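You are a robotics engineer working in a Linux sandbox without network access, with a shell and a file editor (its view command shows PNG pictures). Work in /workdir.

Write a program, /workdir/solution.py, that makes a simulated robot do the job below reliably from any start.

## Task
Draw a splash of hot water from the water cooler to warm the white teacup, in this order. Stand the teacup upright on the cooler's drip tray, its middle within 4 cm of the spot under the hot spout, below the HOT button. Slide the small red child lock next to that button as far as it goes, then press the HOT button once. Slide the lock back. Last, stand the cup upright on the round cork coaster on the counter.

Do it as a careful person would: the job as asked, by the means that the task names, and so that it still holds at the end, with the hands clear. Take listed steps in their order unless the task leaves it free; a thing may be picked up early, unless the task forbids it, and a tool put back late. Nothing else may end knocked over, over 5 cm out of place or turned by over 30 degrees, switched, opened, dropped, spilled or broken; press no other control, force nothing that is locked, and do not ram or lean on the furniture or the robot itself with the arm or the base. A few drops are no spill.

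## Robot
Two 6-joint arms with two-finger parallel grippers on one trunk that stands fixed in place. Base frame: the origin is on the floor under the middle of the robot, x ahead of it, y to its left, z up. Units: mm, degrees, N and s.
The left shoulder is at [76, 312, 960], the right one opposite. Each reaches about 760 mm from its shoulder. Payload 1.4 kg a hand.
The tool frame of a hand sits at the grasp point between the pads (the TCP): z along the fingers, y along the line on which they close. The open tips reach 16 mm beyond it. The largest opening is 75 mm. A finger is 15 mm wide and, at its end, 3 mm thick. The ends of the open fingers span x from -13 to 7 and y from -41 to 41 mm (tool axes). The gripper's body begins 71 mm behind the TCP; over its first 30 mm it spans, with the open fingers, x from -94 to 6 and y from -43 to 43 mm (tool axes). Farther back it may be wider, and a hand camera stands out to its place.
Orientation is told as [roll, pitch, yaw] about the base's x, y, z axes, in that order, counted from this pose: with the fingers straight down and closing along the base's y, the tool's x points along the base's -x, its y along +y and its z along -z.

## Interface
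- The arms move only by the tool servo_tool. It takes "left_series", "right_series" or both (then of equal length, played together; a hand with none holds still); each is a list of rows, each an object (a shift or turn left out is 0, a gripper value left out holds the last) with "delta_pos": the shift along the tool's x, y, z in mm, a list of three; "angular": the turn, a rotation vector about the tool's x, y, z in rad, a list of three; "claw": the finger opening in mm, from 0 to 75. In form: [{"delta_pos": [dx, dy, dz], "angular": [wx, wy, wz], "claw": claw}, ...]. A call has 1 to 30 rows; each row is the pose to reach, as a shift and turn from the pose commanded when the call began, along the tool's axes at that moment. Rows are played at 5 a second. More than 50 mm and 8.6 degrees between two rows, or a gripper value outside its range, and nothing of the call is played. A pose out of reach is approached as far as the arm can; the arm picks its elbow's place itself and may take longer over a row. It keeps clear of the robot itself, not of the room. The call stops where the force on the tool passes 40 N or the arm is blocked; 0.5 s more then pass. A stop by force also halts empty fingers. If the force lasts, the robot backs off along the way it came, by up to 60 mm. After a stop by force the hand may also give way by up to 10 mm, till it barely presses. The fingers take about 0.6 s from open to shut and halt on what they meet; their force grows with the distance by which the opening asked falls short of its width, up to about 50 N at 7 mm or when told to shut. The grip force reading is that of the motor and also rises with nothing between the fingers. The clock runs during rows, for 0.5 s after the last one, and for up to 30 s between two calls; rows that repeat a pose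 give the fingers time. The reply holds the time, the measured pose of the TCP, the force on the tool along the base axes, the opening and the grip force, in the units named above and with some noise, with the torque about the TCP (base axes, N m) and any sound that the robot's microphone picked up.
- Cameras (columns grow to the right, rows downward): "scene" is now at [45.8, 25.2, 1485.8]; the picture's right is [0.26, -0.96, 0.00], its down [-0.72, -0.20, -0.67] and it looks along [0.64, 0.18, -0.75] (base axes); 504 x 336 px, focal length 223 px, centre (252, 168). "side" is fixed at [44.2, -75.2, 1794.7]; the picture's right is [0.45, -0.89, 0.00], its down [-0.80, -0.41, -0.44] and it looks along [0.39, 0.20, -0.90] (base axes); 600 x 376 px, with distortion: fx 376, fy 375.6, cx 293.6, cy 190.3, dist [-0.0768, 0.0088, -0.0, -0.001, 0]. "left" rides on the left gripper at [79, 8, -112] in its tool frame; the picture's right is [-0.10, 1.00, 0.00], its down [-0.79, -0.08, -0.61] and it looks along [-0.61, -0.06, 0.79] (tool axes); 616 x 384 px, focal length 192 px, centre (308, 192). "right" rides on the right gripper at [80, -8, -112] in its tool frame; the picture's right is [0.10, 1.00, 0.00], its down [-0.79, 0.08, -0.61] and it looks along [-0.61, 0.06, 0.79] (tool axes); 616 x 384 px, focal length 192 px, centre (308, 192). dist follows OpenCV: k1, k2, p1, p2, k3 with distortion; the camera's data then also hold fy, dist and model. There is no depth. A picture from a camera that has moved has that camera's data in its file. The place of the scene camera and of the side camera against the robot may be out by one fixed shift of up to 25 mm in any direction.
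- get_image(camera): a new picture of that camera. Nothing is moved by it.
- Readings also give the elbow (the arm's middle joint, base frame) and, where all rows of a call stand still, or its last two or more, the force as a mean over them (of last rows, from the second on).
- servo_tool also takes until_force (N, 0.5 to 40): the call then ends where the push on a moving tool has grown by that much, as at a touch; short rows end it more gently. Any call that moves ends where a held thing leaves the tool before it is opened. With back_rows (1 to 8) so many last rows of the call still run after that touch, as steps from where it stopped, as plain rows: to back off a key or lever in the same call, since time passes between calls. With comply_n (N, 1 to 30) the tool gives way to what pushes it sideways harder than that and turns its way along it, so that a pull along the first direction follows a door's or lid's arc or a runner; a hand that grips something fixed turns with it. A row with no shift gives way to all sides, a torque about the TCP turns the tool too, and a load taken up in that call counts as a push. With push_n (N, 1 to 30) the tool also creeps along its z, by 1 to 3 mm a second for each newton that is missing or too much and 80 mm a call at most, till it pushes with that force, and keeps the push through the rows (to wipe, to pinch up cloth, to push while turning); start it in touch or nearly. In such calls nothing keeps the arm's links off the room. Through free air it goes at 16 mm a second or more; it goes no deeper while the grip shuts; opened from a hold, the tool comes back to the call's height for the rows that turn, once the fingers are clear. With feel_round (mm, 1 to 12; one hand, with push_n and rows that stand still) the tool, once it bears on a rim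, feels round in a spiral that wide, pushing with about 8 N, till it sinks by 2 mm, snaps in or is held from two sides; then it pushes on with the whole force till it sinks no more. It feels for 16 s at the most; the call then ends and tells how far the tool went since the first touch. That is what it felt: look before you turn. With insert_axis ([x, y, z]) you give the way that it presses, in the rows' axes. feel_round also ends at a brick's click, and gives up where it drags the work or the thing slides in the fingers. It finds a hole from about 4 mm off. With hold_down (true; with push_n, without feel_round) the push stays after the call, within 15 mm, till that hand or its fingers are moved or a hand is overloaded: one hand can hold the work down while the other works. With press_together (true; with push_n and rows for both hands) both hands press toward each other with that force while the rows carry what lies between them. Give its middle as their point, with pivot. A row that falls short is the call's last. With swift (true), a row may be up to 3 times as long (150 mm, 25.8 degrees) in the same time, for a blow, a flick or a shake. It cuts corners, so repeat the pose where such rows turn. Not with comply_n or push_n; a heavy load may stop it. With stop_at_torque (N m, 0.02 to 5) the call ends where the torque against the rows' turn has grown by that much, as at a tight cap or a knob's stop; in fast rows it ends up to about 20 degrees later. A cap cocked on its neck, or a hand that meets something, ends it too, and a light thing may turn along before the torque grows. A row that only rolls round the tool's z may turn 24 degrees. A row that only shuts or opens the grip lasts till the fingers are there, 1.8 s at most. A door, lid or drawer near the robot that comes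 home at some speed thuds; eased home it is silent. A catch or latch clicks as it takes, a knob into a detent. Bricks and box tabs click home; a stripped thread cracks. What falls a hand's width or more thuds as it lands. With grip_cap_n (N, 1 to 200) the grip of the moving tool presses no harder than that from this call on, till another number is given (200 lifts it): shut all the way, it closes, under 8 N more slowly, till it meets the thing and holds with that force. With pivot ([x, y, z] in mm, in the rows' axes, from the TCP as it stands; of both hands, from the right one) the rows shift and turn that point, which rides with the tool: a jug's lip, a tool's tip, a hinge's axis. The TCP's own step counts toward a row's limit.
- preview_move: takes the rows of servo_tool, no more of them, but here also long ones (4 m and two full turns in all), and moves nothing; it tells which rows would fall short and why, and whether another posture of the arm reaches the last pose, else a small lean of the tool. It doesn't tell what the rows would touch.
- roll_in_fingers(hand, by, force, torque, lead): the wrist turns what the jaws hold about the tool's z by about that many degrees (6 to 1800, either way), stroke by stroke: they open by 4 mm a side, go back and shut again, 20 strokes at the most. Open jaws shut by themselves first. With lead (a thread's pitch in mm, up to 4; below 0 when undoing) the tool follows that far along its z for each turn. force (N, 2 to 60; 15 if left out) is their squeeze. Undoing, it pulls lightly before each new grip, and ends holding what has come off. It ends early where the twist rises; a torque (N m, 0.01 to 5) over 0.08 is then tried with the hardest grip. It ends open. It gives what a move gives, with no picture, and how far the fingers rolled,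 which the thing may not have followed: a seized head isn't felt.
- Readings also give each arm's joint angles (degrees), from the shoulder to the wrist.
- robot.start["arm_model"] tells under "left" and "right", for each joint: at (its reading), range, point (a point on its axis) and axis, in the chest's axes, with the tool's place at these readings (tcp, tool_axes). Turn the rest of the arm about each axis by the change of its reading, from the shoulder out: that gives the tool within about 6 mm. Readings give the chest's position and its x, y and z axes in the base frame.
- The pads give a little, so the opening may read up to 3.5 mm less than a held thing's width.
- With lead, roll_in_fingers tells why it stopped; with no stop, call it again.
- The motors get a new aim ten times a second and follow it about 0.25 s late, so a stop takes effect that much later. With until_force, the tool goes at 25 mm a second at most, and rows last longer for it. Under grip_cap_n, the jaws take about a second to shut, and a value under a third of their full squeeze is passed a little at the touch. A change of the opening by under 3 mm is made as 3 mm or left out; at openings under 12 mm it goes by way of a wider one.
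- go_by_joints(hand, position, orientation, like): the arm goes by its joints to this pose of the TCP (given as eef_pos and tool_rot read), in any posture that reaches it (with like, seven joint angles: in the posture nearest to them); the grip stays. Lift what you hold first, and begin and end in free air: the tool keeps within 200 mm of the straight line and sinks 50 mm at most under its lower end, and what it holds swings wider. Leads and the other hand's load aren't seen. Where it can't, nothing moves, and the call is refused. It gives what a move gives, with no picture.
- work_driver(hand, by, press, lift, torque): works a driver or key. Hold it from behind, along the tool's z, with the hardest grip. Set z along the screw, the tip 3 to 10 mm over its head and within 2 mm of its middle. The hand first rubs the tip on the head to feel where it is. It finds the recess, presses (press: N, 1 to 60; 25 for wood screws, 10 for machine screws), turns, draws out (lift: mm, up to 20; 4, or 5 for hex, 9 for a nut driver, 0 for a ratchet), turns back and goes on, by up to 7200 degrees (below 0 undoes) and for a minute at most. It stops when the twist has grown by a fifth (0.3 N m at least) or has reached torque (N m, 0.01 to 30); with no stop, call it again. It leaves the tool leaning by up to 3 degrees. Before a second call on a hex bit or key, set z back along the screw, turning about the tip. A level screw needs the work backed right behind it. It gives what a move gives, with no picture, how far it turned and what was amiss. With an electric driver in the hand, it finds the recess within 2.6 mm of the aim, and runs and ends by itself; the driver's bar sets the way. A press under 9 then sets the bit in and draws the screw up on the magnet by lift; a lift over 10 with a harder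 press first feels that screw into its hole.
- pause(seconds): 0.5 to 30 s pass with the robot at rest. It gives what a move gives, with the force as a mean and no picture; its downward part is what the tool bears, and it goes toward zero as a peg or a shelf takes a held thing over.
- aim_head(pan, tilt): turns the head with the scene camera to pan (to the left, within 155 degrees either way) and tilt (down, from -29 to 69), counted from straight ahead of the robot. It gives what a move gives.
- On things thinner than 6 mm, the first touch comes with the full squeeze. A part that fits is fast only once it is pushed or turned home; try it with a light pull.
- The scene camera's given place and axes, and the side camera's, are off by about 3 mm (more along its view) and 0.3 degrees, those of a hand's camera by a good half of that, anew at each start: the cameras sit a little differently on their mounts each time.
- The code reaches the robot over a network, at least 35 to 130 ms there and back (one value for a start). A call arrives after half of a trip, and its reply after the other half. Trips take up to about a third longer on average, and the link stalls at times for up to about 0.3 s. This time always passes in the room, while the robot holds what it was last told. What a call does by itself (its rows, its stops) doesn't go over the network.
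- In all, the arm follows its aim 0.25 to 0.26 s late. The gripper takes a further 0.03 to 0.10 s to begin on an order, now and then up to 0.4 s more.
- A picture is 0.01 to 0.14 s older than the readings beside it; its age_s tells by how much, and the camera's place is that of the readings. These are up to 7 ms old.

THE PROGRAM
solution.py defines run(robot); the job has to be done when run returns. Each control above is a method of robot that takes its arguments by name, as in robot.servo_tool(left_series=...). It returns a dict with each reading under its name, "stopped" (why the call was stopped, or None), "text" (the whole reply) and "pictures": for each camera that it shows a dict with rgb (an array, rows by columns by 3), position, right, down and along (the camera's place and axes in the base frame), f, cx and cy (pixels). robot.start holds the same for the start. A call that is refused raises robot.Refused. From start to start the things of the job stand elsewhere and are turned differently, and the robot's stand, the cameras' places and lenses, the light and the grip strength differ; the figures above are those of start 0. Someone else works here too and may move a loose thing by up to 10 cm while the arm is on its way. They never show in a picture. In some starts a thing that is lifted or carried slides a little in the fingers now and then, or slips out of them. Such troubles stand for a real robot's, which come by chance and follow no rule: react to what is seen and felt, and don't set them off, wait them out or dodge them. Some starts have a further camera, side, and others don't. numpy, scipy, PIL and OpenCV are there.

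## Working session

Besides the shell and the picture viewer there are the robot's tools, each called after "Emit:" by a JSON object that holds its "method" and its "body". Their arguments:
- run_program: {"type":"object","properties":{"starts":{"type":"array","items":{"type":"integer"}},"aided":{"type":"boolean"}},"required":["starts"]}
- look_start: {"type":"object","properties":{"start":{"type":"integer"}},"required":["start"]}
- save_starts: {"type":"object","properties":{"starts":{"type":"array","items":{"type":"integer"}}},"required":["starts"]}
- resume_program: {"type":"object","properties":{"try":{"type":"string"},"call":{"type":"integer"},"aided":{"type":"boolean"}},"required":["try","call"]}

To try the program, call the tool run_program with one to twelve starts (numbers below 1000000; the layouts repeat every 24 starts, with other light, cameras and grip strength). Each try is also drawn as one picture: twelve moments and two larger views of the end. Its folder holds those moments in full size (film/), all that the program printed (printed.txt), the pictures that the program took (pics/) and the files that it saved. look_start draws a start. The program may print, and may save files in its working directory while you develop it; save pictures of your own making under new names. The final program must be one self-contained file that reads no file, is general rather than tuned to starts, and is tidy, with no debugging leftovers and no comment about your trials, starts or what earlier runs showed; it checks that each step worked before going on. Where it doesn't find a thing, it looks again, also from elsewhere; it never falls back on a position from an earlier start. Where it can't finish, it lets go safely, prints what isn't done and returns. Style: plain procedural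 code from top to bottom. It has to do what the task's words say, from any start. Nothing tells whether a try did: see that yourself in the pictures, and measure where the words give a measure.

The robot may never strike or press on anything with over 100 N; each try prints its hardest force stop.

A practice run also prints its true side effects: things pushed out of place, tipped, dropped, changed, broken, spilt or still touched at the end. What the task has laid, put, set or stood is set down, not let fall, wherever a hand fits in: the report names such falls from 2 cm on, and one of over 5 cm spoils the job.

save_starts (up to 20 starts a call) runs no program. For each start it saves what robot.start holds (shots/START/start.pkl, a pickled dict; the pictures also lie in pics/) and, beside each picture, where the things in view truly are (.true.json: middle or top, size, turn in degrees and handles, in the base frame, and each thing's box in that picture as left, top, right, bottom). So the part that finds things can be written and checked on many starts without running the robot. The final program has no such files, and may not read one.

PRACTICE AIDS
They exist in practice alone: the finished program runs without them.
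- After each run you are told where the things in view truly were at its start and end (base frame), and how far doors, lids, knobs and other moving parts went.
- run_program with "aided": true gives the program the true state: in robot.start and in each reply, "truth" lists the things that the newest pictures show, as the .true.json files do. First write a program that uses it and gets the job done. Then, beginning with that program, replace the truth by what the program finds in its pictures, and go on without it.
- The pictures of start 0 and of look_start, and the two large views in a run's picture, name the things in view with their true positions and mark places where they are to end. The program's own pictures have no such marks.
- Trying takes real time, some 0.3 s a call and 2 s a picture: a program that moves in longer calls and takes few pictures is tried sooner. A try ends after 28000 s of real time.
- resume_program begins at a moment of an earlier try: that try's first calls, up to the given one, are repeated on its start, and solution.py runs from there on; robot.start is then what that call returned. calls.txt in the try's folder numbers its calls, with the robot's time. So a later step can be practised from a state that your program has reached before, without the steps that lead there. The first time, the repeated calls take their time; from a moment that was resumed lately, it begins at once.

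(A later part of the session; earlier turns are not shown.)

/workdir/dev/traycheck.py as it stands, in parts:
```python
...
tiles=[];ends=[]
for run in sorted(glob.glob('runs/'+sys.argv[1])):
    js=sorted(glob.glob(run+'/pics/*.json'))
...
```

View /workdir/runs/035_start1031/film.png

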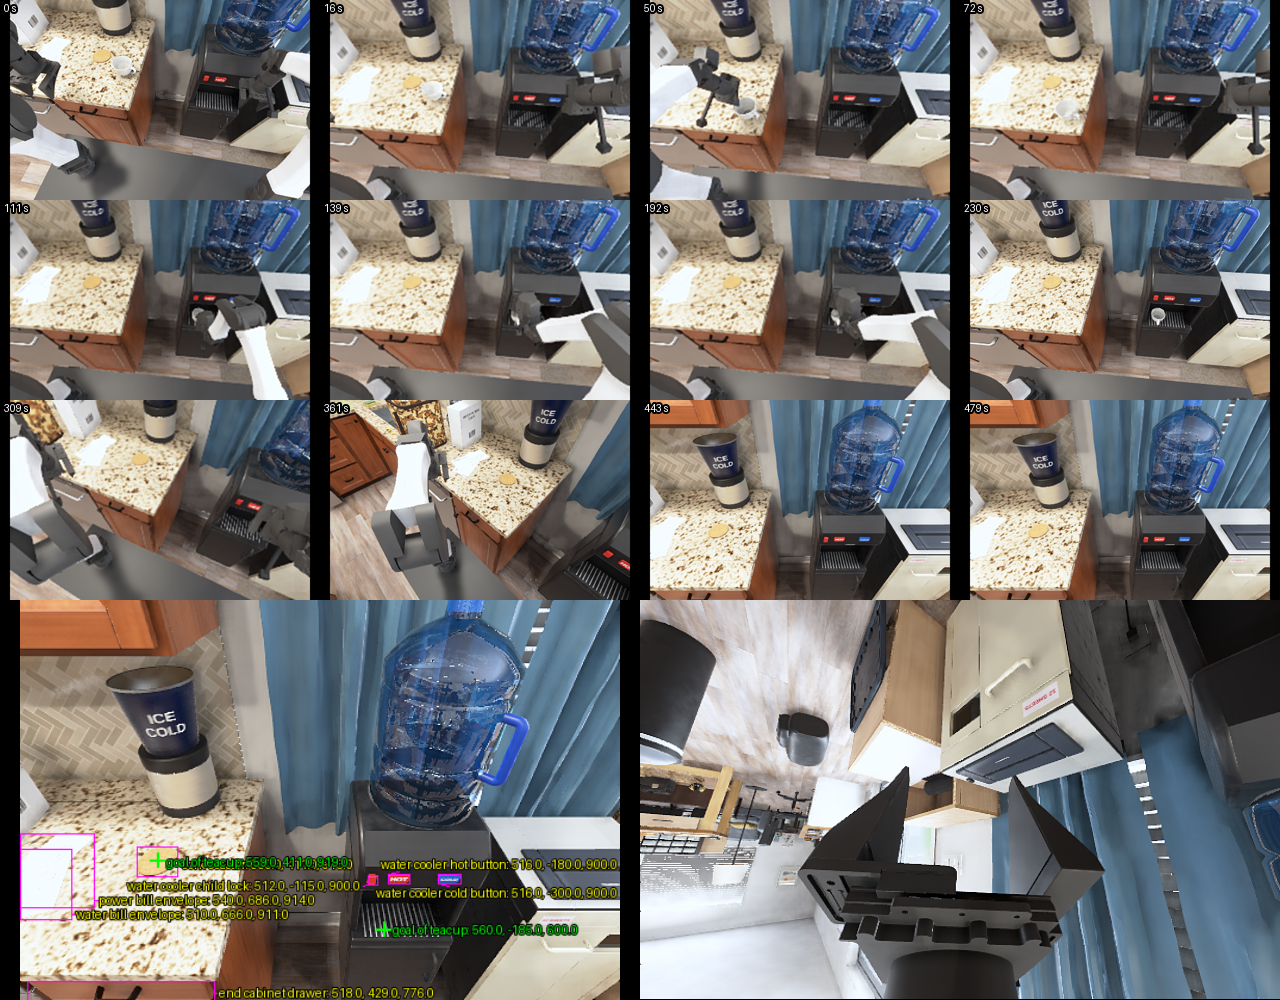

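View /workdir/runs/035_start1027/film.png

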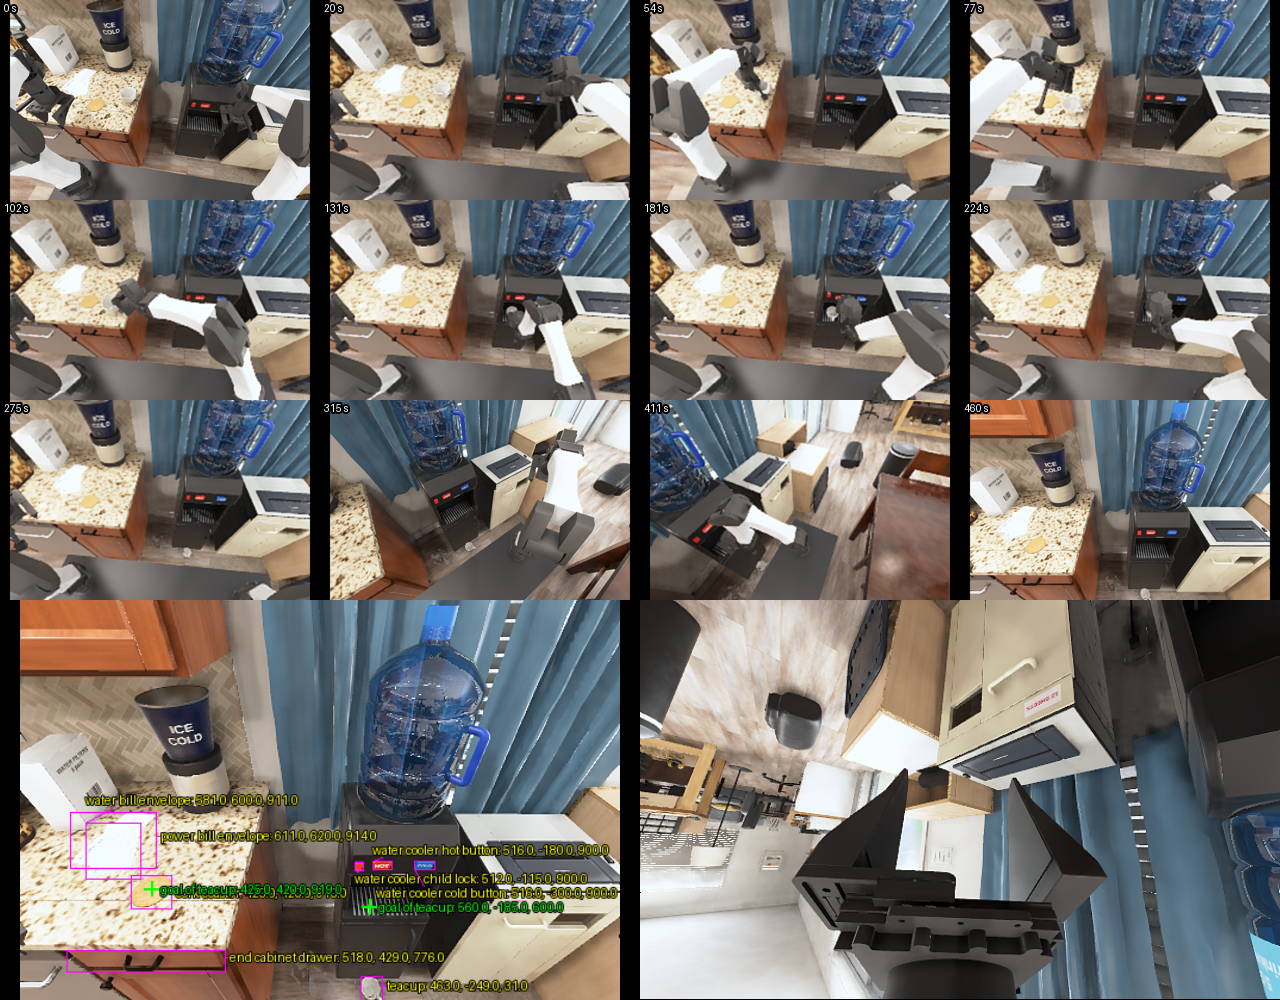

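Emit:
{"method": "run_program", "body": {"starts": [1034,1035,1036,1037,1038,1039,1040,1041,1042,1043,1044,1045]}}

```text
start 1034: the program ran to its end; ended at 356 s after 301 calls; force stops 0; side effects: none; picture: runs/036_start1034/film.png
truly, at the start (base frame, mm): teacup middle [490.0, 311.0, 941.0], turned 170.0 degrees; tray under the hot spout top [585.0, -180.0, 600.0], turned -90.0 degrees; water cooler child lock middle [512.0, -115.0, 900.0], slid to -0.0 (shut 0.0, open 22.0); water cooler hot button middle [516.0, -180.0, 900.0], slid to -0.0 (shut 0.0, open 3.0); cork coaster middle [366.0, 494.0, 913.0], turned 137.0 degrees; water cooler cold button middle [516.0, -300.0, 900.0], slid to -0.0 (shut 0.0, open 3.0); water bill envelope middle [510.0, 655.0, 911.0], turned 20.0 degrees; dishwasher start button middle [316.0, 731.0, 815.0], slid to -0.0 (shut 0.0, open 3.0); end cabinet drawer middle [518.0, 429.0, 776.0], slid to 0.0 (shut 0.0, open 420.0); power bill envelope middle [540.0, 675.0, 914.0], turned -10.0 degrees; dishwasher cancel button middle [316.0, 801.0, 815.0], slid to -0.0 (shut 0.0, open 3.0); empty five-gallon jug middle [690.0, -250.0, 1242.0], turned 0.0 degrees
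truly, at the end (base frame, mm): teacup middle [364.0, 491.0, 947.0], turned -150.0 degrees; tray under the hot spout top [585.0, -180.0, 600.0], turned -90.0 degrees; water cooler child lock middle [512.0, -115.0, 900.0], slid to -0.0 (shut 0.0, open 22.0); water cooler hot button middle [516.0, -180.0, 900.0], slid to -0.0 (shut 0.0, open 3.0); cork coaster middle [366.0, 494.0, 913.0], turned 138.0 degrees; dishwasher start button middle [316.0, 731.0, 815.0], slid to -0.0 (shut 0.0, open 3.0); water bill envelope middle [510.0, 655.0, 911.0], turned 20.0 degrees; dishwasher cancel button middle [316.0, 801.0, 815.0], slid to -0.0 (shut 0.0, open 3.0); power bill envelope middle [540.0, 675.0, 914.0], turned -10.0 degrees; water cooler cold button middle [516.0, -300.0, 900.0], slid to -0.0 (shut 0.0, open 3.0); end cabinet drawer middle [518.0, 429.0, 776.0], slid to 0.0 (shut 0.0, open 420.0)
truly, parts that move: water cooler child lock slides from 0 (shut) to 22 (open) mm: -0 at the start, -0 to 22 on the way, -0 at the end; water cooler hot button slides from 0 (shut) to 3 (open) mm: -0 at the start, -0 to 3 on the way, -0 at the end; water cooler cold button slides from 0 (shut) to 3 (open) mm: -0 at the start, -0 to -0 on the way, -0 at the end; dishwasher start button slides from 0 (shut) to 3 (open) mm: -0 at the start, -0 to -0 on the way, -0 at the end; end cabinet drawer slides from 0 (shut) to 420 (open) mm: 0 at the start, 0 to 0 on the way, 0 at the end; dishwasher cancel button slides from 0 (shut) to 3 (open) mm: -0 at the start, -0 to -0 on the way, -0 at the end; water cooler door turns from 0 (shut) to 100 (open) degrees: 0 at the start, 0 to 0 on the way, 0 at the end
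Done: the cup stands on the coaster with its splash of hot water.

start 1035: the program ran to its end; ended at 339 s after 263 calls; force stops 0; side effects: teacup tipped; teacup on the floor; teacup was dropped, not set down; picture: runs/036_start1035/film.png
truly, at the start (base frame, mm): teacup middle [564.0, 272.0, 941.0], turned 6.0 degrees; tray under the hot spout top [585.0, -180.0, 600.0], turned -90.0 degrees; water cooler child lock middle [512.0, -115.0, 900.0], slid to -0.0 (shut 0.0, open 22.0); water cooler hot button middle [516.0, -180.0, 900.0], slid to -0.0 (shut 0.0, open 3.0); cork coaster middle [455.0, 441.0, 913.0], turned 176.0 degrees; water cooler cold button middle [516.0, -300.0, 900.0], slid to -0.0 (shut 0.0, open 3.0); dishwasher start button middle [316.0, 731.0, 815.0], slid to -0.0 (shut 0.0, open 3.0); water bill envelope middle [547.0, 600.0, 911.0], turned 20.0 degrees; end cabinet drawer middle [518.0, 429.0, 776.0], slid to 0.0 (shut 0.0, open 420.0); power bill envelope middle [577.0, 620.0, 914.0], turned -10.0 degrees; dishwasher cancel button middle [316.0, 801.0, 815.0], slid to -0.0 (shut 0.0, open 3.0); empty five-gallon jug middle [690.0, -250.0, 1242.0], turned 0.0 degrees
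truly, at the end (base frame, mm): teacup middle [438.0, 91.0, 31.0], turned -10.0 degrees; tray under the hot spout top [585.0, -180.0, 600.0], turned -90.0 degrees; water cooler child lock middle [512.0, -115.0, 900.0], slid to -0.0 (shut 0.0, open 22.0); water cooler hot button middle [516.0, -180.0, 900.0], slid to -0.0 (shut 0.0, open 3.0); cork coaster middle [455.0, 441.0, 913.0], turned 176.0 degrees; water bill envelope middle [547.0, 600.0, 911.0], turned 20.0 degrees; power bill envelope middle [577.0, 620.0, 914.0], turned -10.0 degrees; end cabinet drawer middle [518.0, 429.0, 776.0], slid to 0.0 (shut 0.0, open 420.0); water cooler cold button middle [516.0, -300.0, 900.0], slid to -0.0 (shut 0.0, open 3.0)
truly, parts that move: water cooler child lock slides from 0 (shut) to 22 (open) mm: -0 at the start, -0 to -0 on the way, -0 at the end; water cooler hot button slides from 0 (shut) to 3 (open) mm: -0 at the start, -0 to -0 on the way, -0 at the end; water cooler cold button slides from 0 (shut) to 3 (open) mm: -0 at the start, -0 to -0 on the way, -0 at the end; dishwasher start button slides from 0 (shut) to 3 (open) mm: -0 at the start, -0 to -0 on the way, -0 at the end; end cabinet drawer slides from 0 (shut) to 420 (open) mm: 0 at the start, 0 to 0 on the way, 0 at the end; dishwasher cancel button slides from 0 (shut) to 3 (open) mm: -0 at the start, -0 to -0 on the way, -0 at the end
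Trouble: the fingers missed the cup.
Trouble: the cup slipped out of the fingers.
Trouble: the left hand did not see the cup.
Trouble: the left hand did not see the cup.
Trouble: the left hand did not see the cup.
Trouble: the left hand did not see the cup.
Not done: stand the cup under the hot spout; slide the child lock open; press HOT; slide the child lock back; stand the cup on the coaster

start 1036: the program ran to its end; ended at 339 s after 287 calls; force stops 0; side effects: none; picture: runs/036_start1036/film.png
truly, at the start (base frame, mm): teacup middle [361.0, 267.0, 941.0], turned 94.0 degrees; tray under the hot spout top [585.0, -230.0, 600.0], turned -90.0 degrees; water cooler child lock middle [512.0, -165.0, 900.0], slid to -0.0 (shut 0.0, open 22.0); water cooler hot button middle [516.0, -230.0, 900.0], slid to -0.0 (shut 0.0, open 3.0); cork coaster middle [576.0, 243.0, 913.0], turned -52.0 degrees; dishwasher start button middle [316.0, 681.0, 815.0], slid to -0.0 (shut 0.0, open 3.0); water bill envelope middle [568.0, 550.0, 911.0], turned 20.0 degrees; dishwasher cancel button middle [316.0, 751.0, 815.0], slid to -0.0 (shut 0.0, open 3.0); end cabinet drawer middle [518.0, 379.0, 776.0], slid to 0.0 (shut 0.0, open 420.0); power bill envelope middle [598.0, 570.0, 914.0], turned -10.0 degrees; empty five-gallon jug middle [690.0, -300.0, 1242.0], turned 0.0 degrees
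truly, at the end (base frame, mm): teacup middle [570.0, 239.0, 947.0], turned 176.0 degrees; tray under the hot spout top [585.0, -230.0, 600.0], turned -90.0 degrees; water cooler child lock middle [512.0, -165.0, 900.0], slid to -0.0 (shut 0.0, open 22.0); water cooler hot button middle [516.0, -230.0, 900.0], slid to -0.0 (shut 0.0, open 3.0); cork coaster middle [576.0, 243.0, 913.0], turned -52.0 degrees; dishwasher start button middle [316.0, 681.0, 815.0], slid to -0.0 (shut 0.0, open 3.0); dishwasher cancel button middle [316.0, 751.0, 815.0], slid to -0.0 (shut 0.0, open 3.0); water cooler cold button middle [516.0, -350.0, 900.0], slid to -0.0 (shut 0.0, open 3.0); water bill envelope middle [568.0, 550.0, 911.0], turned 20.0 degrees; power bill envelope middle [598.0, 570.0, 914.0], turned -10.0 degrees; end cabinet drawer middle [518.0, 379.0, 776.0], slid to 0.0 (shut 0.0, open 420.0)
truly, parts that move: water cooler child lock slides from 0 (shut) to 22 (open) mm: -0 at the start, -0 to 22 on the way, -0 at the end; water cooler hot button slides from 0 (shut) to 3 (open) mm: -0 at the start, -0 to 3 on the way, -0 at the end; dishwasher start button slides from 0 (shut) to 3 (open) mm: -0 at the start, -0 to -0 on the way, -0 at the end; dishwasher cancel button slides from 0 (shut) to 3 (open) mm: -0 at the start, -0 to -0 on the way, -0 at the end; end cabinet drawer slides from 0 (shut) to 420 (open) mm: 0 at the start, 0 to 0 on the way, 0 at the end; water cooler cold button slides from 0 (shut) to 3 (open) mm: -0 at the start, -0 to -0 on the way, -0 at the end; water cooler door turns from 0 (shut) to 100 (open) degrees: 0 at the start, 0 to 0 on the way, 0 at the end
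Done: the cup stands on the coaster with its splash of hot water.

start 1037: the program ran to its end; ended at 338 s after 284 calls; force stops 0; side effects: none; picture: runs/036_start1037/film.png
truly, at the start (base frame, mm): teacup middle [478.0, 262.0, 941.0], turned -150.0 degrees; tray under the hot spout top [585.0, -180.0, 600.0], turned -90.0 degrees; water cooler child lock middle [512.0, -115.0, 900.0], slid to -0.0 (shut 0.0, open 22.0); water cooler hot button middle [516.0, -180.0, 900.0], slid to -0.0 (shut 0.0, open 3.0); cork coaster middle [490.0, 432.0, 913.0], turned 60.0 degrees; water cooler cold button middle [516.0, -300.0, 900.0], slid to -0.0 (shut 0.0, open 3.0); water bill envelope middle [441.0, 600.0, 911.0], turned 20.0 degrees; power bill envelope middle [471.0, 620.0, 914.0], turned -10.0 degrees; dishwasher start button middle [316.0, 731.0, 815.0], slid to -0.0 (shut 0.0, open 3.0); end cabinet drawer middle [518.0, 429.0, 776.0], slid to 0.0 (shut 0.0, open 420.0); dishwasher cancel button middle [316.0, 801.0, 815.0], slid to -0.0 (shut 0.0, open 3.0); empty five-gallon jug middle [690.0, -250.0, 1242.0], turned 0.0 degrees
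truly, at the end (base frame, mm): teacup middle [488.0, 425.0, 947.0], turned -165.0 degrees; tray under the hot spout top [585.0, -180.0, 600.0], turned -90.0 degrees; water cooler child lock middle [512.0, -115.0, 900.0], slid to -0.0 (shut 0.0, open 22.0); water cooler hot button middle [516.0, -180.0, 900.0], slid to -0.0 (shut 0.0, open 3.0); cork coaster middle [490.0, 432.0, 913.0], turned 60.0 degrees; water bill envelope middle [441.0, 600.0, 911.0], turned 20.0 degrees; power bill envelope middle [471.0, 620.0, 914.0], turned -10.0 degrees; dishwasher start button middle [316.0, 731.0, 815.0], slid to -0.0 (shut 0.0, open 3.0); dishwasher cancel button middle [316.0, 801.0, 815.0], slid to -0.0 (shut 0.0, open 3.0); water cooler cold button middle [516.0, -300.0, 900.0], slid to -0.0 (shut 0.0, open 3.0); end cabinet drawer middle [518.0, 429.0, 776.0], slid to 0.0 (shut 0.0, open 420.0)
truly, parts that move: water cooler child lock slides from 0 (shut) to 22 (open) mm: -0 at the start, -0 to 22 on the way, -0 at the end; water cooler hot button slides from 0 (shut) to 3 (open) mm: -0 at the start, -0 to 3 on the way, -0 at the end; water cooler cold button slides from 0 (shut) to 3 (open) mm: -0 at the start, -0 to -0 on the way, -0 at the end; dishwasher start button slides from 0 (shut) to 3 (open) mm: -0 at the start, -0 to -0 on the way, -0 at the end; end cabinet drawer slides from 0 (shut) to 420 (open) mm: 0 at the start, 0 to 0 on the way, 0 at the end; dishwasher cancel button slides from 0 (shut) to 3 (open) mm: -0 at the start, -0 to -0 on the way, -0 at the end; water cooler door turns from 0 (shut) to 100 (open) degrees: 0 at the start, 0 to 0 on the way, 0 at the end
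Done: the cup stands on the coaster with its splash of hot water.

start 1038: the program ran to its end; ended at 650 s after 560 calls; force stops 0; side effects: none; picture: runs/036_start1038/film.png
truly, at the start (base frame, mm): teacup middle [429.0, 207.0, 941.0], turned -81.0 degrees; tray under the hot spout top [585.0, -230.0, 600.0], turned -90.0 degrees; water cooler child lock middle [512.0, -165.0, 900.0], slid to -0.0 (shut 0.0, open 22.0); water cooler hot button middle [516.0, -230.0, 900.0], slid to -0.0 (shut 0.0, open 3.0); cork coaster middle [420.0, 417.0, 913.0], turned 134.0 degrees; dishwasher start button middle [316.0, 681.0, 815.0], slid to -0.0 (shut 0.0, open 3.0); water bill envelope middle [510.0, 583.0, 911.0], turned 20.0 degrees; power bill envelope middle [540.0, 603.0, 914.0], turned -10.0 degrees; dishwasher cancel button middle [316.0, 751.0, 815.0], slid to -0.0 (shut 0.0, open 3.0); end cabinet drawer middle [518.0, 379.0, 776.0], slid to 0.0 (shut 0.0, open 420.0); empty five-gallon jug middle [690.0, -300.0, 1242.0], turned 0.0 degrees
truly, at the end (base frame, mm): teacup middle [420.0, 413.0, 947.0], turned -162.0 degrees; tray under the hot spout top [585.0, -230.0, 600.0], turned -90.0 degrees; water cooler child lock middle [512.0, -165.0, 900.0], slid to -0.0 (shut 0.0, open 22.0); water cooler hot button middle [516.0, -230.0, 900.0], slid to -0.0 (shut 0.0, open 3.0); cork coaster middle [424.0, 415.0, 913.0], turned 136.0 degrees; water bill envelope middle [510.0, 583.0, 911.0], turned 20.0 degrees; water cooler cold button middle [516.0, -350.0, 900.0], slid to -0.0 (shut 0.0, open 3.0); power bill envelope middle [540.0, 603.0, 914.0], turned -10.0 degrees
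truly, parts that move: water cooler child lock slides from 0 (shut) to 22 (open) mm: -0 at the start, -0 to 22 on the way, -0 at the end; water cooler hot button slides from 0 (shut) to 3 (open) mm: -0 at the start, -0 to 3 on the way, -0 at the end; dishwasher start button slides from 0 (shut) to 3 (open) mm: -0 at the start, -0 to -0 on the way, -0 at the end; dishwasher cancel button slides from 0 (shut) to 3 (open) mm: -0 at the start, -0 to -0 on the way, -0 at the end; end cabinet drawer slides from 0 (shut) to 420 (open) mm: 0 at the start, 0 to 0 on the way, 0 at the end; water cooler cold button slides from 0 (shut) to 3 (open) mm: -0 at the start, -0 to -0 on the way, -0 at the end; water cooler door turns from 0 (shut) to 100 (open) degrees: 0 at the start, 0 to 0 on the way, 0 at the end
Trouble: the right hand did not see the cup.
Trouble: the coaster was not under the cup.
Trouble: the coaster was not under the cup.
Done: the cup stands on the coaster with its splash of hot water.

start 1039: the program ran to its end; ended at 361 s after 282 calls; force stops 0; side effects: none; picture: runs/036_start1039/film.png
truly, at the start (base frame, mm): teacup middle [389.0, 271.0, 941.0], turned 85.0 degrees; tray under the hot spout top [585.0, -180.0, 600.0], turned -90.0 degrees; water cooler child lock middle [512.0, -115.0, 900.0], slid to -0.0 (shut 0.0, open 22.0); water cooler hot button middle [516.0, -180.0, 900.0], slid to -0.0 (shut 0.0, open 3.0); cork coaster middle [406.0, 453.0, 913.0], turned 96.0 degrees; water cooler cold button middle [516.0, -300.0, 900.0], slid to -0.0 (shut 0.0, open 3.0); dishwasher start button middle [316.0, 731.0, 815.0], slid to -0.0 (shut 0.0, open 3.0); water bill envelope middle [570.0, 600.0, 911.0],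 turned 20.0 degrees; end cabinet drawer middle [518.0, 429.0, 776.0], slid to 0.0 (shut 0.0, open 420.0); dishwasher cancel button middle [316.0, 801.0, 815.0], slid to -0.0 (shut 0.0, open 3.0); power bill envelope middle [600.0, 620.0, 914.0], turned -10.0 degrees; empty five-gallon jug middle [690.0, -250.0, 1242.0], turned 0.0 degrees
truly, at the end (base frame, mm): teacup middle [402.0, 451.0, 947.0], turned -157.0 degrees; tray under the hot spout top [585.0, -180.0, 600.0], turned -90.0 degrees; water cooler child lock middle [512.0, -115.0, 900.0], slid to -0.0 (shut 0.0, open 22.0); water cooler hot button middle [516.0, -180.0, 900.0], slid to -0.0 (shut 0.0, open 3.0); cork coaster middle [406.0, 453.0, 913.0], turned 96.0 degrees; dishwasher start button middle [316.0, 731.0, 815.0], slid to -0.0 (shut 0.0, open 3.0); dishwasher cancel button middle [316.0, 801.0, 815.0], slid to -0.0 (shut 0.0, open 3.0); water bill envelope middle [570.0, 600.0, 911.0], turned 20.0 degrees; water cooler cold button middle [516.0, -300.0, 900.0], slid to -0.0 (shut 0.0, open 3.0); end cabinet drawer middle [518.0, 429.0, 776.0], slid to 0.0 (shut 0.0, open 420.0); power bill envelope middle [600.0, 620.0, 914.0], turned -10.0 degrees
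truly, parts that move: water cooler child lock slides from 0 (shut) to 22 (open) mm: -0 at the start, -0 to 22 on the way, -0 at the end; water cooler hot button slides from 0 (shut) to 3 (open) mm: -0 at the start, -0 to 3 on the way, -0 at the end; water cooler cold button slides from 0 (shut) to 3 (open) mm: -0 at the start, -0 to -0 on the way, -0 at the end; dishwasher start button slides from 0 (shut) to 3 (open) mm: -0 at the start, -0 to -0 on the way, -0 at the end; end cabinet drawer slides from 0 (shut) to 420 (open) mm: 0 at the start, 0 to 0 on the way, 0 at the end; dishwasher cancel button slides from 0 (shut) to 3 (open) mm: -0 at the start, -0 to -0 on the way, -0 at the end; water cooler door turns from 0 (shut) to 100 (open) degrees: 0 at the start, 0 to 0 on the way, 0 at the end
Done: the cup stands on the coaster with its splash of hot water.

start 1040: the program ran to its end; ended at 349 s after 279 calls; force stops 0; side effects: none; picture: runs/036_start1040/film.png
truly, at the start (base frame, mm): teacup middle [369.0, 308.0, 941.0], turned -73.0 degrees; tray under the hot spout top [585.0, -180.0, 600.0], turned -90.0 degrees; water cooler child lock middle [512.0, -115.0, 900.0], slid to -0.0 (shut 0.0, open 22.0); water cooler hot button middle [516.0, -180.0, 900.0], slid to -0.0 (shut 0.0, open 3.0); cork coaster middle [577.0, 420.0, 913.0], turned -92.0 degrees; water cooler cold button middle [516.0, -300.0, 900.0], slid to -0.0 (shut 0.0, open 3.0); dishwasher start button middle [316.0, 731.0, 815.0], slid to -0.0 (shut 0.0, open 3.0); water bill envelope middle [510.0, 663.0, 911.0], turned 20.0 degrees; end cabinet drawer middle [518.0, 429.0, 776.0], slid to 0.0 (shut 0.0, open 420.0); power bill envelope middle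 [540.0, 683.0, 914.0], turned -10.0 degrees; dishwasher cancel button middle [316.0, 801.0, 815.0], slid to -0.0 (shut 0.0, open 3.0); empty five-gallon jug middle [690.0, -250.0, 1242.0], turned 0.0 degrees
truly, at the end (base frame, mm): teacup middle [571.0, 410.0, 947.0], turned -169.0 degrees; tray under the hot spout top [585.0, -180.0, 600.0], turned -90.0 degrees; water cooler child lock middle [512.0, -115.0, 900.0], slid to -0.0 (shut 0.0, open 22.0); water cooler hot button middle [516.0, -180.0, 900.0], slid to -0.0 (shut 0.0, open 3.0); cork coaster middle [577.0, 420.0, 913.0], turned -92.0 degrees; dishwasher start button middle [316.0, 731.0, 815.0], slid to -0.0 (shut 0.0, open 3.0); water bill envelope middle [510.0, 663.0, 911.0], turned 20.0 degrees; power bill envelope middle [540.0, 683.0, 914.0], turned -10.0 degrees; end cabinet drawer middle [518.0, 429.0, 776.0], slid to 0.0 (shut 0.0, open 420.0); water cooler cold button middle [516.0, -300.0, 900.0], slid to -0.0 (shut 0.0, open 3.0)
truly, parts that move: water cooler child lock slides from 0 (shut) to 22 (open) mm: -0 at the start, -0 to 22 on the way, -0 at the end; water cooler hot button slides from 0 (shut) to 3 (open) mm: -0 at the start, -0 to 3 on the way, -0 at the end; water cooler cold button slides from 0 (shut) to 3 (open) mm: -0 at the start, -0 to -0 on the way, -0 at the end; dishwasher start button slides from 0 (shut) to 3 (open) mm: -0 at the start, -0 to -0 on the way, -0 at the end; end cabinet drawer slides from 0 (shut) to 420 (open) mm: 0 at the start, 0 to 0 on the way, 0 at the end; dishwasher cancel button slides from 0 (shut) to 3 (open) mm: -0 at the start, -0 to -0 on the way, -0 at the end; water cooler door turns from 0 (shut) to 100 (open) degrees: 0 at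 the start, 0 to 0 on the way, 0 at the end
Done: the cup stands on the coaster with its splash of hot water.

start 1041: the program ran to its end; ended at 357 s after 299 calls; force stops 0; side effects: none; picture: runs/036_start1041/film.png
truly, at the start (base frame, mm): teacup middle [355.0, 280.0, 941.0], turned 73.0 degrees; tray under the hot spout top [585.0, -180.0, 600.0], turned -90.0 degrees; water cooler child lock middle [512.0, -115.0, 900.0], slid to -0.0 (shut 0.0, open 22.0); water cooler hot button middle [516.0, -180.0, 900.0], slid to -0.0 (shut 0.0, open 3.0); cork coaster middle [527.0, 354.0, 913.0], turned -169.0 degrees; water cooler cold button middle [516.0, -300.0, 900.0], slid to -0.0 (shut 0.0, open 3.0); water bill envelope middle [510.0, 569.0, 911.0], turned 20.0 degrees; power bill envelope middle [540.0, 589.0, 914.0], turned -10.0 degrees; dishwasher start button middle [316.0, 731.0, 815.0], slid to -0.0 (shut 0.0, open 3.0); end cabinet drawer middle [518.0, 429.0, 776.0], slid to 0.0 (shut 0.0, open 420.0); dishwasher cancel button middle [316.0, 801.0, 815.0], slid to -0.0 (shut 0.0, open 3.0); empty five-gallon jug middle [690.0, -250.0, 1242.0], turned 0.0 degrees
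truly, at the end (base frame, mm): teacup middle [517.0, 352.0, 947.0], turned -174.0 degrees; tray under the hot spout top [585.0, -180.0, 600.0], turned -90.0 degrees; water cooler child lock middle [512.0, -115.0, 900.0], slid to -0.0 (shut 0.0, open 22.0); water cooler hot button middle [516.0, -180.0, 900.0], slid to -0.0 (shut 0.0, open 3.0); cork coaster middle [527.0, 354.0, 913.0], turned -169.0 degrees; dishwasher start button middle [316.0, 731.0, 815.0], slid to -0.0 (shut 0.0, open 3.0); water bill envelope middle [510.0, 569.0, 911.0], turned 20.0 degrees; power bill envelope middle [540.0, 589.0, 914.0], turned -10.0 degrees; dishwasher cancel button middle [316.0, 801.0, 815.0], slid to -0.0 (shut 0.0, open 3.0); water cooler cold button middle [516.0, -300.0, 900.0], slid to -0.0 (shut 0.0, open 3.0); end cabinet drawer middle [518.0, 429.0, 776.0], slid to 0.0 (shut 0.0, open 420.0)
truly, parts that move: water cooler child lock slides from 0 (shut) to 22 (open) mm: -0 at the start, -0 to 22 on the way, -0 at the end; water cooler hot button slides from 0 (shut) to 3 (open) mm: -0 at the start, -0 to 3 on the way, -0 at the end; water cooler cold button slides from 0 (shut) to 3 (open) mm: -0 at the start, -0 to -0 on the way, -0 at the end; dishwasher start button slides from 0 (shut) to 3 (open) mm: -0 at the start, -0 to -0 on the way, -0 at the end; end cabinet drawer slides from 0 (shut) to 420 (open) mm: 0 at the start, 0 to 0 on the way, 0 at the end; dishwasher cancel button slides from 0 (shut) to 3 (open) mm: -0 at the start, -0 to -0 on the way, -0 at the end; water cooler door turns from 0 (shut) to 100 (open) degrees: 0 at the start, 0 to 0 on the way, 0 at the end
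Done: the cup stands on the coaster with its splash of hot water.

start 1042: the program ran to its end; ended at 349 s after 300 calls; force stops 0; side effects: none; picture: runs/036_start1042/film.png
truly, at the start (base frame, mm): teacup middle [522.0, 270.0, 941.0], turned 12.0 degrees; tray under the hot spout top [585.0, -180.0, 600.0], turned -90.0 degrees; water cooler child lock middle [512.0, -115.0, 900.0], slid to -0.0 (shut 0.0, open 22.0); water cooler hot button middle [516.0, -180.0, 900.0], slid to -0.0 (shut 0.0, open 3.0); cork coaster middle [398.0, 471.0, 913.0], turned 15.0 degrees; water cooler cold button middle [516.0, -300.0, 900.0], slid to -0.0 (shut 0.0, open 3.0); water bill envelope middle [510.0, 633.0, 911.0], turned 20.0 degrees; dishwasher start button middle [316.0, 731.0, 815.0], slid to -0.0 (shut 0.0, open 3.0); power bill envelope middle [540.0, 653.0, 914.0], turned -10.0 degrees; end cabinet drawer middle [518.0, 429.0, 776.0], slid to 0.0 (shut 0.0, open 420.0); dishwasher cancel button middle [316.0, 801.0, 815.0], slid to -0.0 (shut 0.0, open 3.0); empty five-gallon jug middle [690.0, -250.0, 1242.0], turned 0.0 degrees
truly, at the end (base frame, mm): teacup middle [393.0, 467.0, 947.0], turned -157.0 degrees; tray under the hot spout top [585.0, -180.0, 600.0], turned -90.0 degrees; water cooler child lock middle [512.0, -115.0, 900.0], slid to -0.0 (shut 0.0, open 22.0); water cooler hot button middle [516.0, -180.0, 900.0], slid to -0.0 (shut 0.0, open 3.0); cork coaster middle [398.0, 471.0, 913.0], turned 15.0 degrees; dishwasher start button middle [316.0, 731.0, 815.0], slid to -0.0 (shut 0.0, open 3.0); water bill envelope middle [510.0, 633.0, 911.0], turned 20.0 degrees; power bill envelope middle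 [540.0, 653.0, 914.0], turned -10.0 degrees; dishwasher cancel button middle [316.0, 801.0, 815.0], slid to -0.0 (shut 0.0, open 3.0); water cooler cold button middle [516.0, -300.0, 900.0], slid to -0.0 (shut 0.0, open 3.0); end cabinet drawer middle [518.0, 429.0, 776.0], slid to 0.0 (shut 0.0, open 420.0)
truly, parts that move: water cooler child lock slides from 0 (shut) to 22 (open) mm: -0 at the start, -0 to 22 on the way, -0 at the end; water cooler hot button slides from 0 (shut) to 3 (open) mm: -0 at the start, -0 to 3 on the way, -0 at the end; water cooler cold button slides from 0 (shut) to 3 (open) mm: -0 at the start, -0 to -0 on the way, -0 at the end; dishwasher start button slides from 0 (shut) to 3 (open) mm: -0 at the start, -0 to -0 on the way, -0 at the end; end cabinet drawer slides from 0 (shut) to 420 (open) mm: 0 at the start, 0 to 0 on the way, 0 at the end; dishwasher cancel button slides from 0 (shut) to 3 (open) mm: -0 at the start, -0 to -0 on the way, -0 at the end; water cooler door turns from 0 (shut) to 100 (open) degrees: 0 at the start, 0 to 0 on the way, 0 at the end
Done: the cup stands on the coaster with its splash of hot water.

start 1043: the program ran to its end; ended at 352 s after 300 calls; force stops 0; side effects: none; picture: runs/036_start1043/film.png
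truly, at the start (base frame, mm): teacup middle [417.0, 390.0, 941.0], turned 13.0 degrees; tray under the hot spout top [585.0, -180.0, 600.0], turned -90.0 degrees; water cooler child lock middle [512.0, -115.0, 900.0], slid to -0.0 (shut 0.0, open 22.0); water cooler hot button middle [516.0, -180.0, 900.0], slid to -0.0 (shut 0.0, open 3.0); cork coaster middle [598.0, 512.0, 913.0], turned 84.0 degrees; water cooler cold button middle [516.0, -300.0, 900.0], slid to -0.0 (shut 0.0, open 3.0); dishwasher start button middle [316.0, 731.0, 815.0], slid to -0.0 (shut 0.0, open 3.0); water bill envelope middle [510.0, 678.0, 911.0], turned 20.0 degrees; end cabinet drawer middle [518.0, 429.0, 776.0], slid to 0.0 (shut 0.0, open 420.0); power bill envelope middle [540.0, 698.0, 914.0], turned -10.0 degrees; dishwasher cancel button middle [316.0, 801.0, 815.0], slid to -0.0 (shut 0.0, open 3.0); empty five-gallon jug middle [690.0, -250.0, 1242.0], turned 0.0 degrees
truly, at the end (base frame, mm): teacup middle [591.0, 507.0, 947.0], turned -157.0 degrees; tray under the hot spout top [585.0, -180.0, 600.0], turned -90.0 degrees; water cooler child lock middle [512.0, -115.0, 900.0], slid to -0.0 (shut 0.0, open 22.0); water cooler hot button middle [516.0, -180.0, 900.0], slid to -0.0 (shut 0.0, open 3.0); cork coaster middle [598.0, 512.0, 913.0], turned 84.0 degrees; dishwasher start button middle [316.0, 731.0, 815.0], slid to -0.0 (shut 0.0, open 3.0); water bill envelope middle [510.0, 678.0, 911.0], turned 20.0 degrees; dishwasher cancel button middle [316.0, 801.0, 815.0], slid to -0.0 (shut 0.0, open 3.0); power bill envelope middle [540.0, 698.0, 914.0], turned -10.0 degrees; water cooler cold button middle [516.0, -300.0, 900.0], slid to -0.0 (shut 0.0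, open 3.0); end cabinet drawer middle [518.0, 429.0, 776.0], slid to 0.0 (shut 0.0, open 420.0)
truly, parts that move: water cooler child lock slides from 0 (shut) to 22 (open) mm: -0 at the start, -0 to 22 on the way, -0 at the end; water cooler hot button slides from 0 (shut) to 3 (open) mm: -0 at the start, -0 to 3 on the way, -0 at the end; water cooler cold button slides from 0 (shut) to 3 (open) mm: -0 at the start, -0 to -0 on the way, -0 at the end; dishwasher start button slides from 0 (shut) to 3 (open) mm: -0 at the start, -0 to -0 on the way, -0 at the end; end cabinet drawer slides from 0 (shut) to 420 (open) mm: 0 at the start, 0 to 0 on the way, 0 at the end; dishwasher cancel button slides from 0 (shut) to 3 (open) mm: -0 at the start, -0 to -0 on the way, -0 at the end; water cooler door turns from 0 (shut) to 100 (open) degrees: 0 at the start, 0 to 0 on the way, 0 at the end
Done: the cup stands on the coaster with its splash of hot water.

start 1044: the program ran to its end; ended at 394 s after 326 calls; force stops 0; side effects: none; picture: runs/036_start1044/film.png
truly, at the start (base frame, mm): teacup middle [344.0, 284.0, 941.0], turned 177.0 degrees; tray under the hot spout top [585.0, -180.0, 600.0], turned -90.0 degrees; water cooler child lock middle [512.0, -115.0, 900.0], slid to -0.0 (shut 0.0, open 22.0); water cooler hot button middle [516.0, -180.0, 900.0], slid to -0.0 (shut 0.0, open 3.0); cork coaster middle [501.0, 319.0, 913.0], turned 179.0 degrees; water cooler cold button middle [516.0, -300.0, 900.0], slid to -0.0 (shut 0.0, open 3.0); dishwasher start button middle [316.0, 731.0, 815.0], slid to -0.0 (shut 0.0, open 3.0); water bill envelope middle [558.0, 600.0, 911.0], turned 20.0 degrees; end cabinet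 drawer middle [518.0, 429.0, 776.0], slid to 0.0 (shut 0.0, open 420.0); power bill envelope middle [588.0, 620.0, 914.0], turned -10.0 degrees; dishwasher cancel button middle [316.0, 801.0, 815.0], slid to -0.0 (shut 0.0, open 3.0); empty five-gallon jug middle [690.0, -250.0, 1242.0], turned 0.0 degrees
truly, at the end (base frame, mm): teacup middle [497.0, 320.0, 947.0], turned 177.0 degrees; tray under the hot spout top [585.0, -180.0, 600.0], turned -90.0 degrees; water cooler child lock middle [512.0, -115.0, 900.0], slid to -0.0 (shut 0.0, open 22.0); water cooler hot button middle [516.0, -180.0, 900.0], slid to -0.0 (shut 0.0, open 3.0); cork coaster middle [501.0, 319.0, 913.0], turned 179.0 degrees; dishwasher start button middle [316.0, 731.0, 815.0], slid to -0.0 (shut 0.0, open 3.0); water bill envelope middle [558.0, 600.0, 911.0], turned 20.0 degrees; water cooler cold button middle [516.0, -300.0, 900.0], slid to -0.0 (shut 0.0, open 3.0); power bill envelope middle [588.0, 620.0, 914.0], turned -10.0 degrees; end cabinet drawer middle [518.0, 429.0, 776.0], slid to 0.0 (shut 0.0, open 420.0)
truly, parts that move: water cooler child lock slides from 0 (shut) to 22 (open) mm: -0 at the start, -0 to 22 on the way, -0 at the end; water cooler hot button slides from 0 (shut) to 3 (open) mm: -0 at the start, -0 to 3 on the way, -0 at the end; water cooler cold button slides from 0 (shut) to 3 (open) mm: -0 at the start, -0 to -0 on the way, -0 at the end; dishwasher start button slides from 0 (shut) to 3 (open) mm: -0 at the start, -0 to -0 on the way, -0 at the end; end cabinet drawer slides from 0 (shut) to 420 (open) mm: 0 at the start, 0 to 0 on the way, 0 at the end; dishwasher cancel button slides from 0 (shut) to 3 (open) mm: -0 at the start, -0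 to -0 on the way, -0 at the end; water cooler door turns from 0 (shut) to 100 (open) degrees: 0 at the start, 0 to 0 on the way, 0 at the end
Trouble: the right hand did not see the cup.
Done: the cup stands on the coaster with its splash of hot water.

start 1045: the program ran to its end; ended at 444 s after 364 calls; force stops 0; side effects: none; picture: runs/036_start1045/film.png
truly, at the start (base frame, mm): teacup middle [559.0, 310.0, 941.0], turned 109.0 degrees; tray under the hot spout top [585.0, -180.0, 600.0], turned -90.0 degrees; water cooler child lock middle [512.0, -115.0, 900.0], slid to -0.0 (shut 0.0, open 22.0); water cooler hot button middle [516.0, -180.0, 900.0], slid to -0.0 (shut 0.0, open 3.0); cork coaster middle [427.0, 439.0, 913.0], turned -168.0 degrees; water cooler cold button middle [516.0, -300.0, 900.0], slid to -0.0 (shut 0.0, open 3.0); dishwasher start button middle [316.0, 731.0, 815.0], slid to -0.0 (shut 0.0, open 3.0); water bill envelope middle [552.0, 600.0, 911.0], turned 20.0 degrees; end cabinet drawer middle [518.0, 429.0, 776.0], slid to 0.0 (shut 0.0, open 420.0); power bill envelope middle [582.0, 620.0, 914.0], turned -10.0 degrees; dishwasher cancel button middle [316.0, 801.0, 815.0], slid to -0.0 (shut 0.0, open 3.0); empty five-gallon jug middle [690.0, -250.0, 1242.0], turned 0.0 degrees
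truly, at the end (base frame, mm): teacup middle [411.0, 431.0, 947.0], turned -158.0 degrees; tray under the hot spout top [585.0, -180.0, 600.0], turned -90.0 degrees; water cooler child lock middle [512.0, -115.0, 900.0], slid to -0.0 (shut 0.0, open 22.0); water cooler hot button middle [516.0, -180.0, 900.0], slid to -0.0 (shut 0.0, open 3.0); cork coaster middle [427.0, 439.0, 913.0], turned -168.0 degrees; water bill envelope middle [552.0, 600.0, 911.0], turned 20.0 degrees; dishwasher cancel button middle [316.0, 801.0, 815.0], slid to -0.0 (shut 0.0, open 3.0); water cooler cold button middle [516.0, -300.0, 900.0], slid to -0.0 (shut 0.0, open 3.0); power bill envelope middle [582.0, 620.0, 914.0], turned -10.0 degrees; end cabinet drawer middle [518.0, 429.0, 776.0], slid to 0.0 (shut 0.0, open 420.0)
truly, parts that move: water cooler child lock slides from 0 (shut) to 22 (open) mm: -0 at the start, -0 to 22 on the way, -0 at the end; water cooler hot button slides from 0 (shut) to 3 (open) mm: -0 at the start, -0 to 3 on the way, -0 at the end; water cooler cold button slides from 0 (shut) to 3 (open) mm: -0 at the start, -0 to -0 on the way, -0 at the end; dishwasher start button slides from 0 (shut) to 3 (open) mm: -0 at the start, -0 to -0 on the way, -0 at the end; end cabinet drawer slides from 0 (shut) to 420 (open) mm: 0 at the start, 0 to 0 on the way, 0 at the end; dishwasher cancel button slides from 0 (shut) to 3 (open) mm: -0 at the start, -0 to -0 on the way, -0 at the end; water cooler door turns from 0 (shut) to 100 (open) degrees: 0 at the start, 0 to 0 on the way, 0 at the end
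Trouble: the cup does not stand in the middle of the coaster.
Done: the cup stands on the coaster with its splash of hot water.
```

```bash
cd /workdir && mkdir -p /tmp/sel && sed -e "s|for run in sorted(glob.glob('runs/'+sys.argv\[1\])):|for run in [r for r in sorted(glob.glob('runs/'+sys.argv[1])) if r[-4:] not in ('1035','1022')]:|" dev/traycheck.py > dev/traycheck2.py && python dev/traycheck2.py '036*'
```

```text
1034 cup axis - spot [-13.   1.  14.] quality 1.57
1036 cup axis - spot [-13.  -2.   3.] quality 1.55
1037 cup axis - spot [-12.  -5.  -3.] quality 1.54
1038 cup axis - spot [-8. -0. 11.] quality 1.55
1039 cup axis - spot [-17.  -5.  18.] quality 1.39
1040 cup axis - spot [-11.  -6. -13.] quality 1.6
1041 cup axis - spot [ -6.  -6. -14.] quality 1.49
1042 cup axis - spot [-11.  -0.   6.] quality 1.49
1043 cup axis - spot [-11.  -6.   1.] quality 1.64
1044 cup axis - spot [-10.  -6.  19.] quality 1.36
1045 cup axis - spot [-14.  -7.   6.] quality 1.45
```

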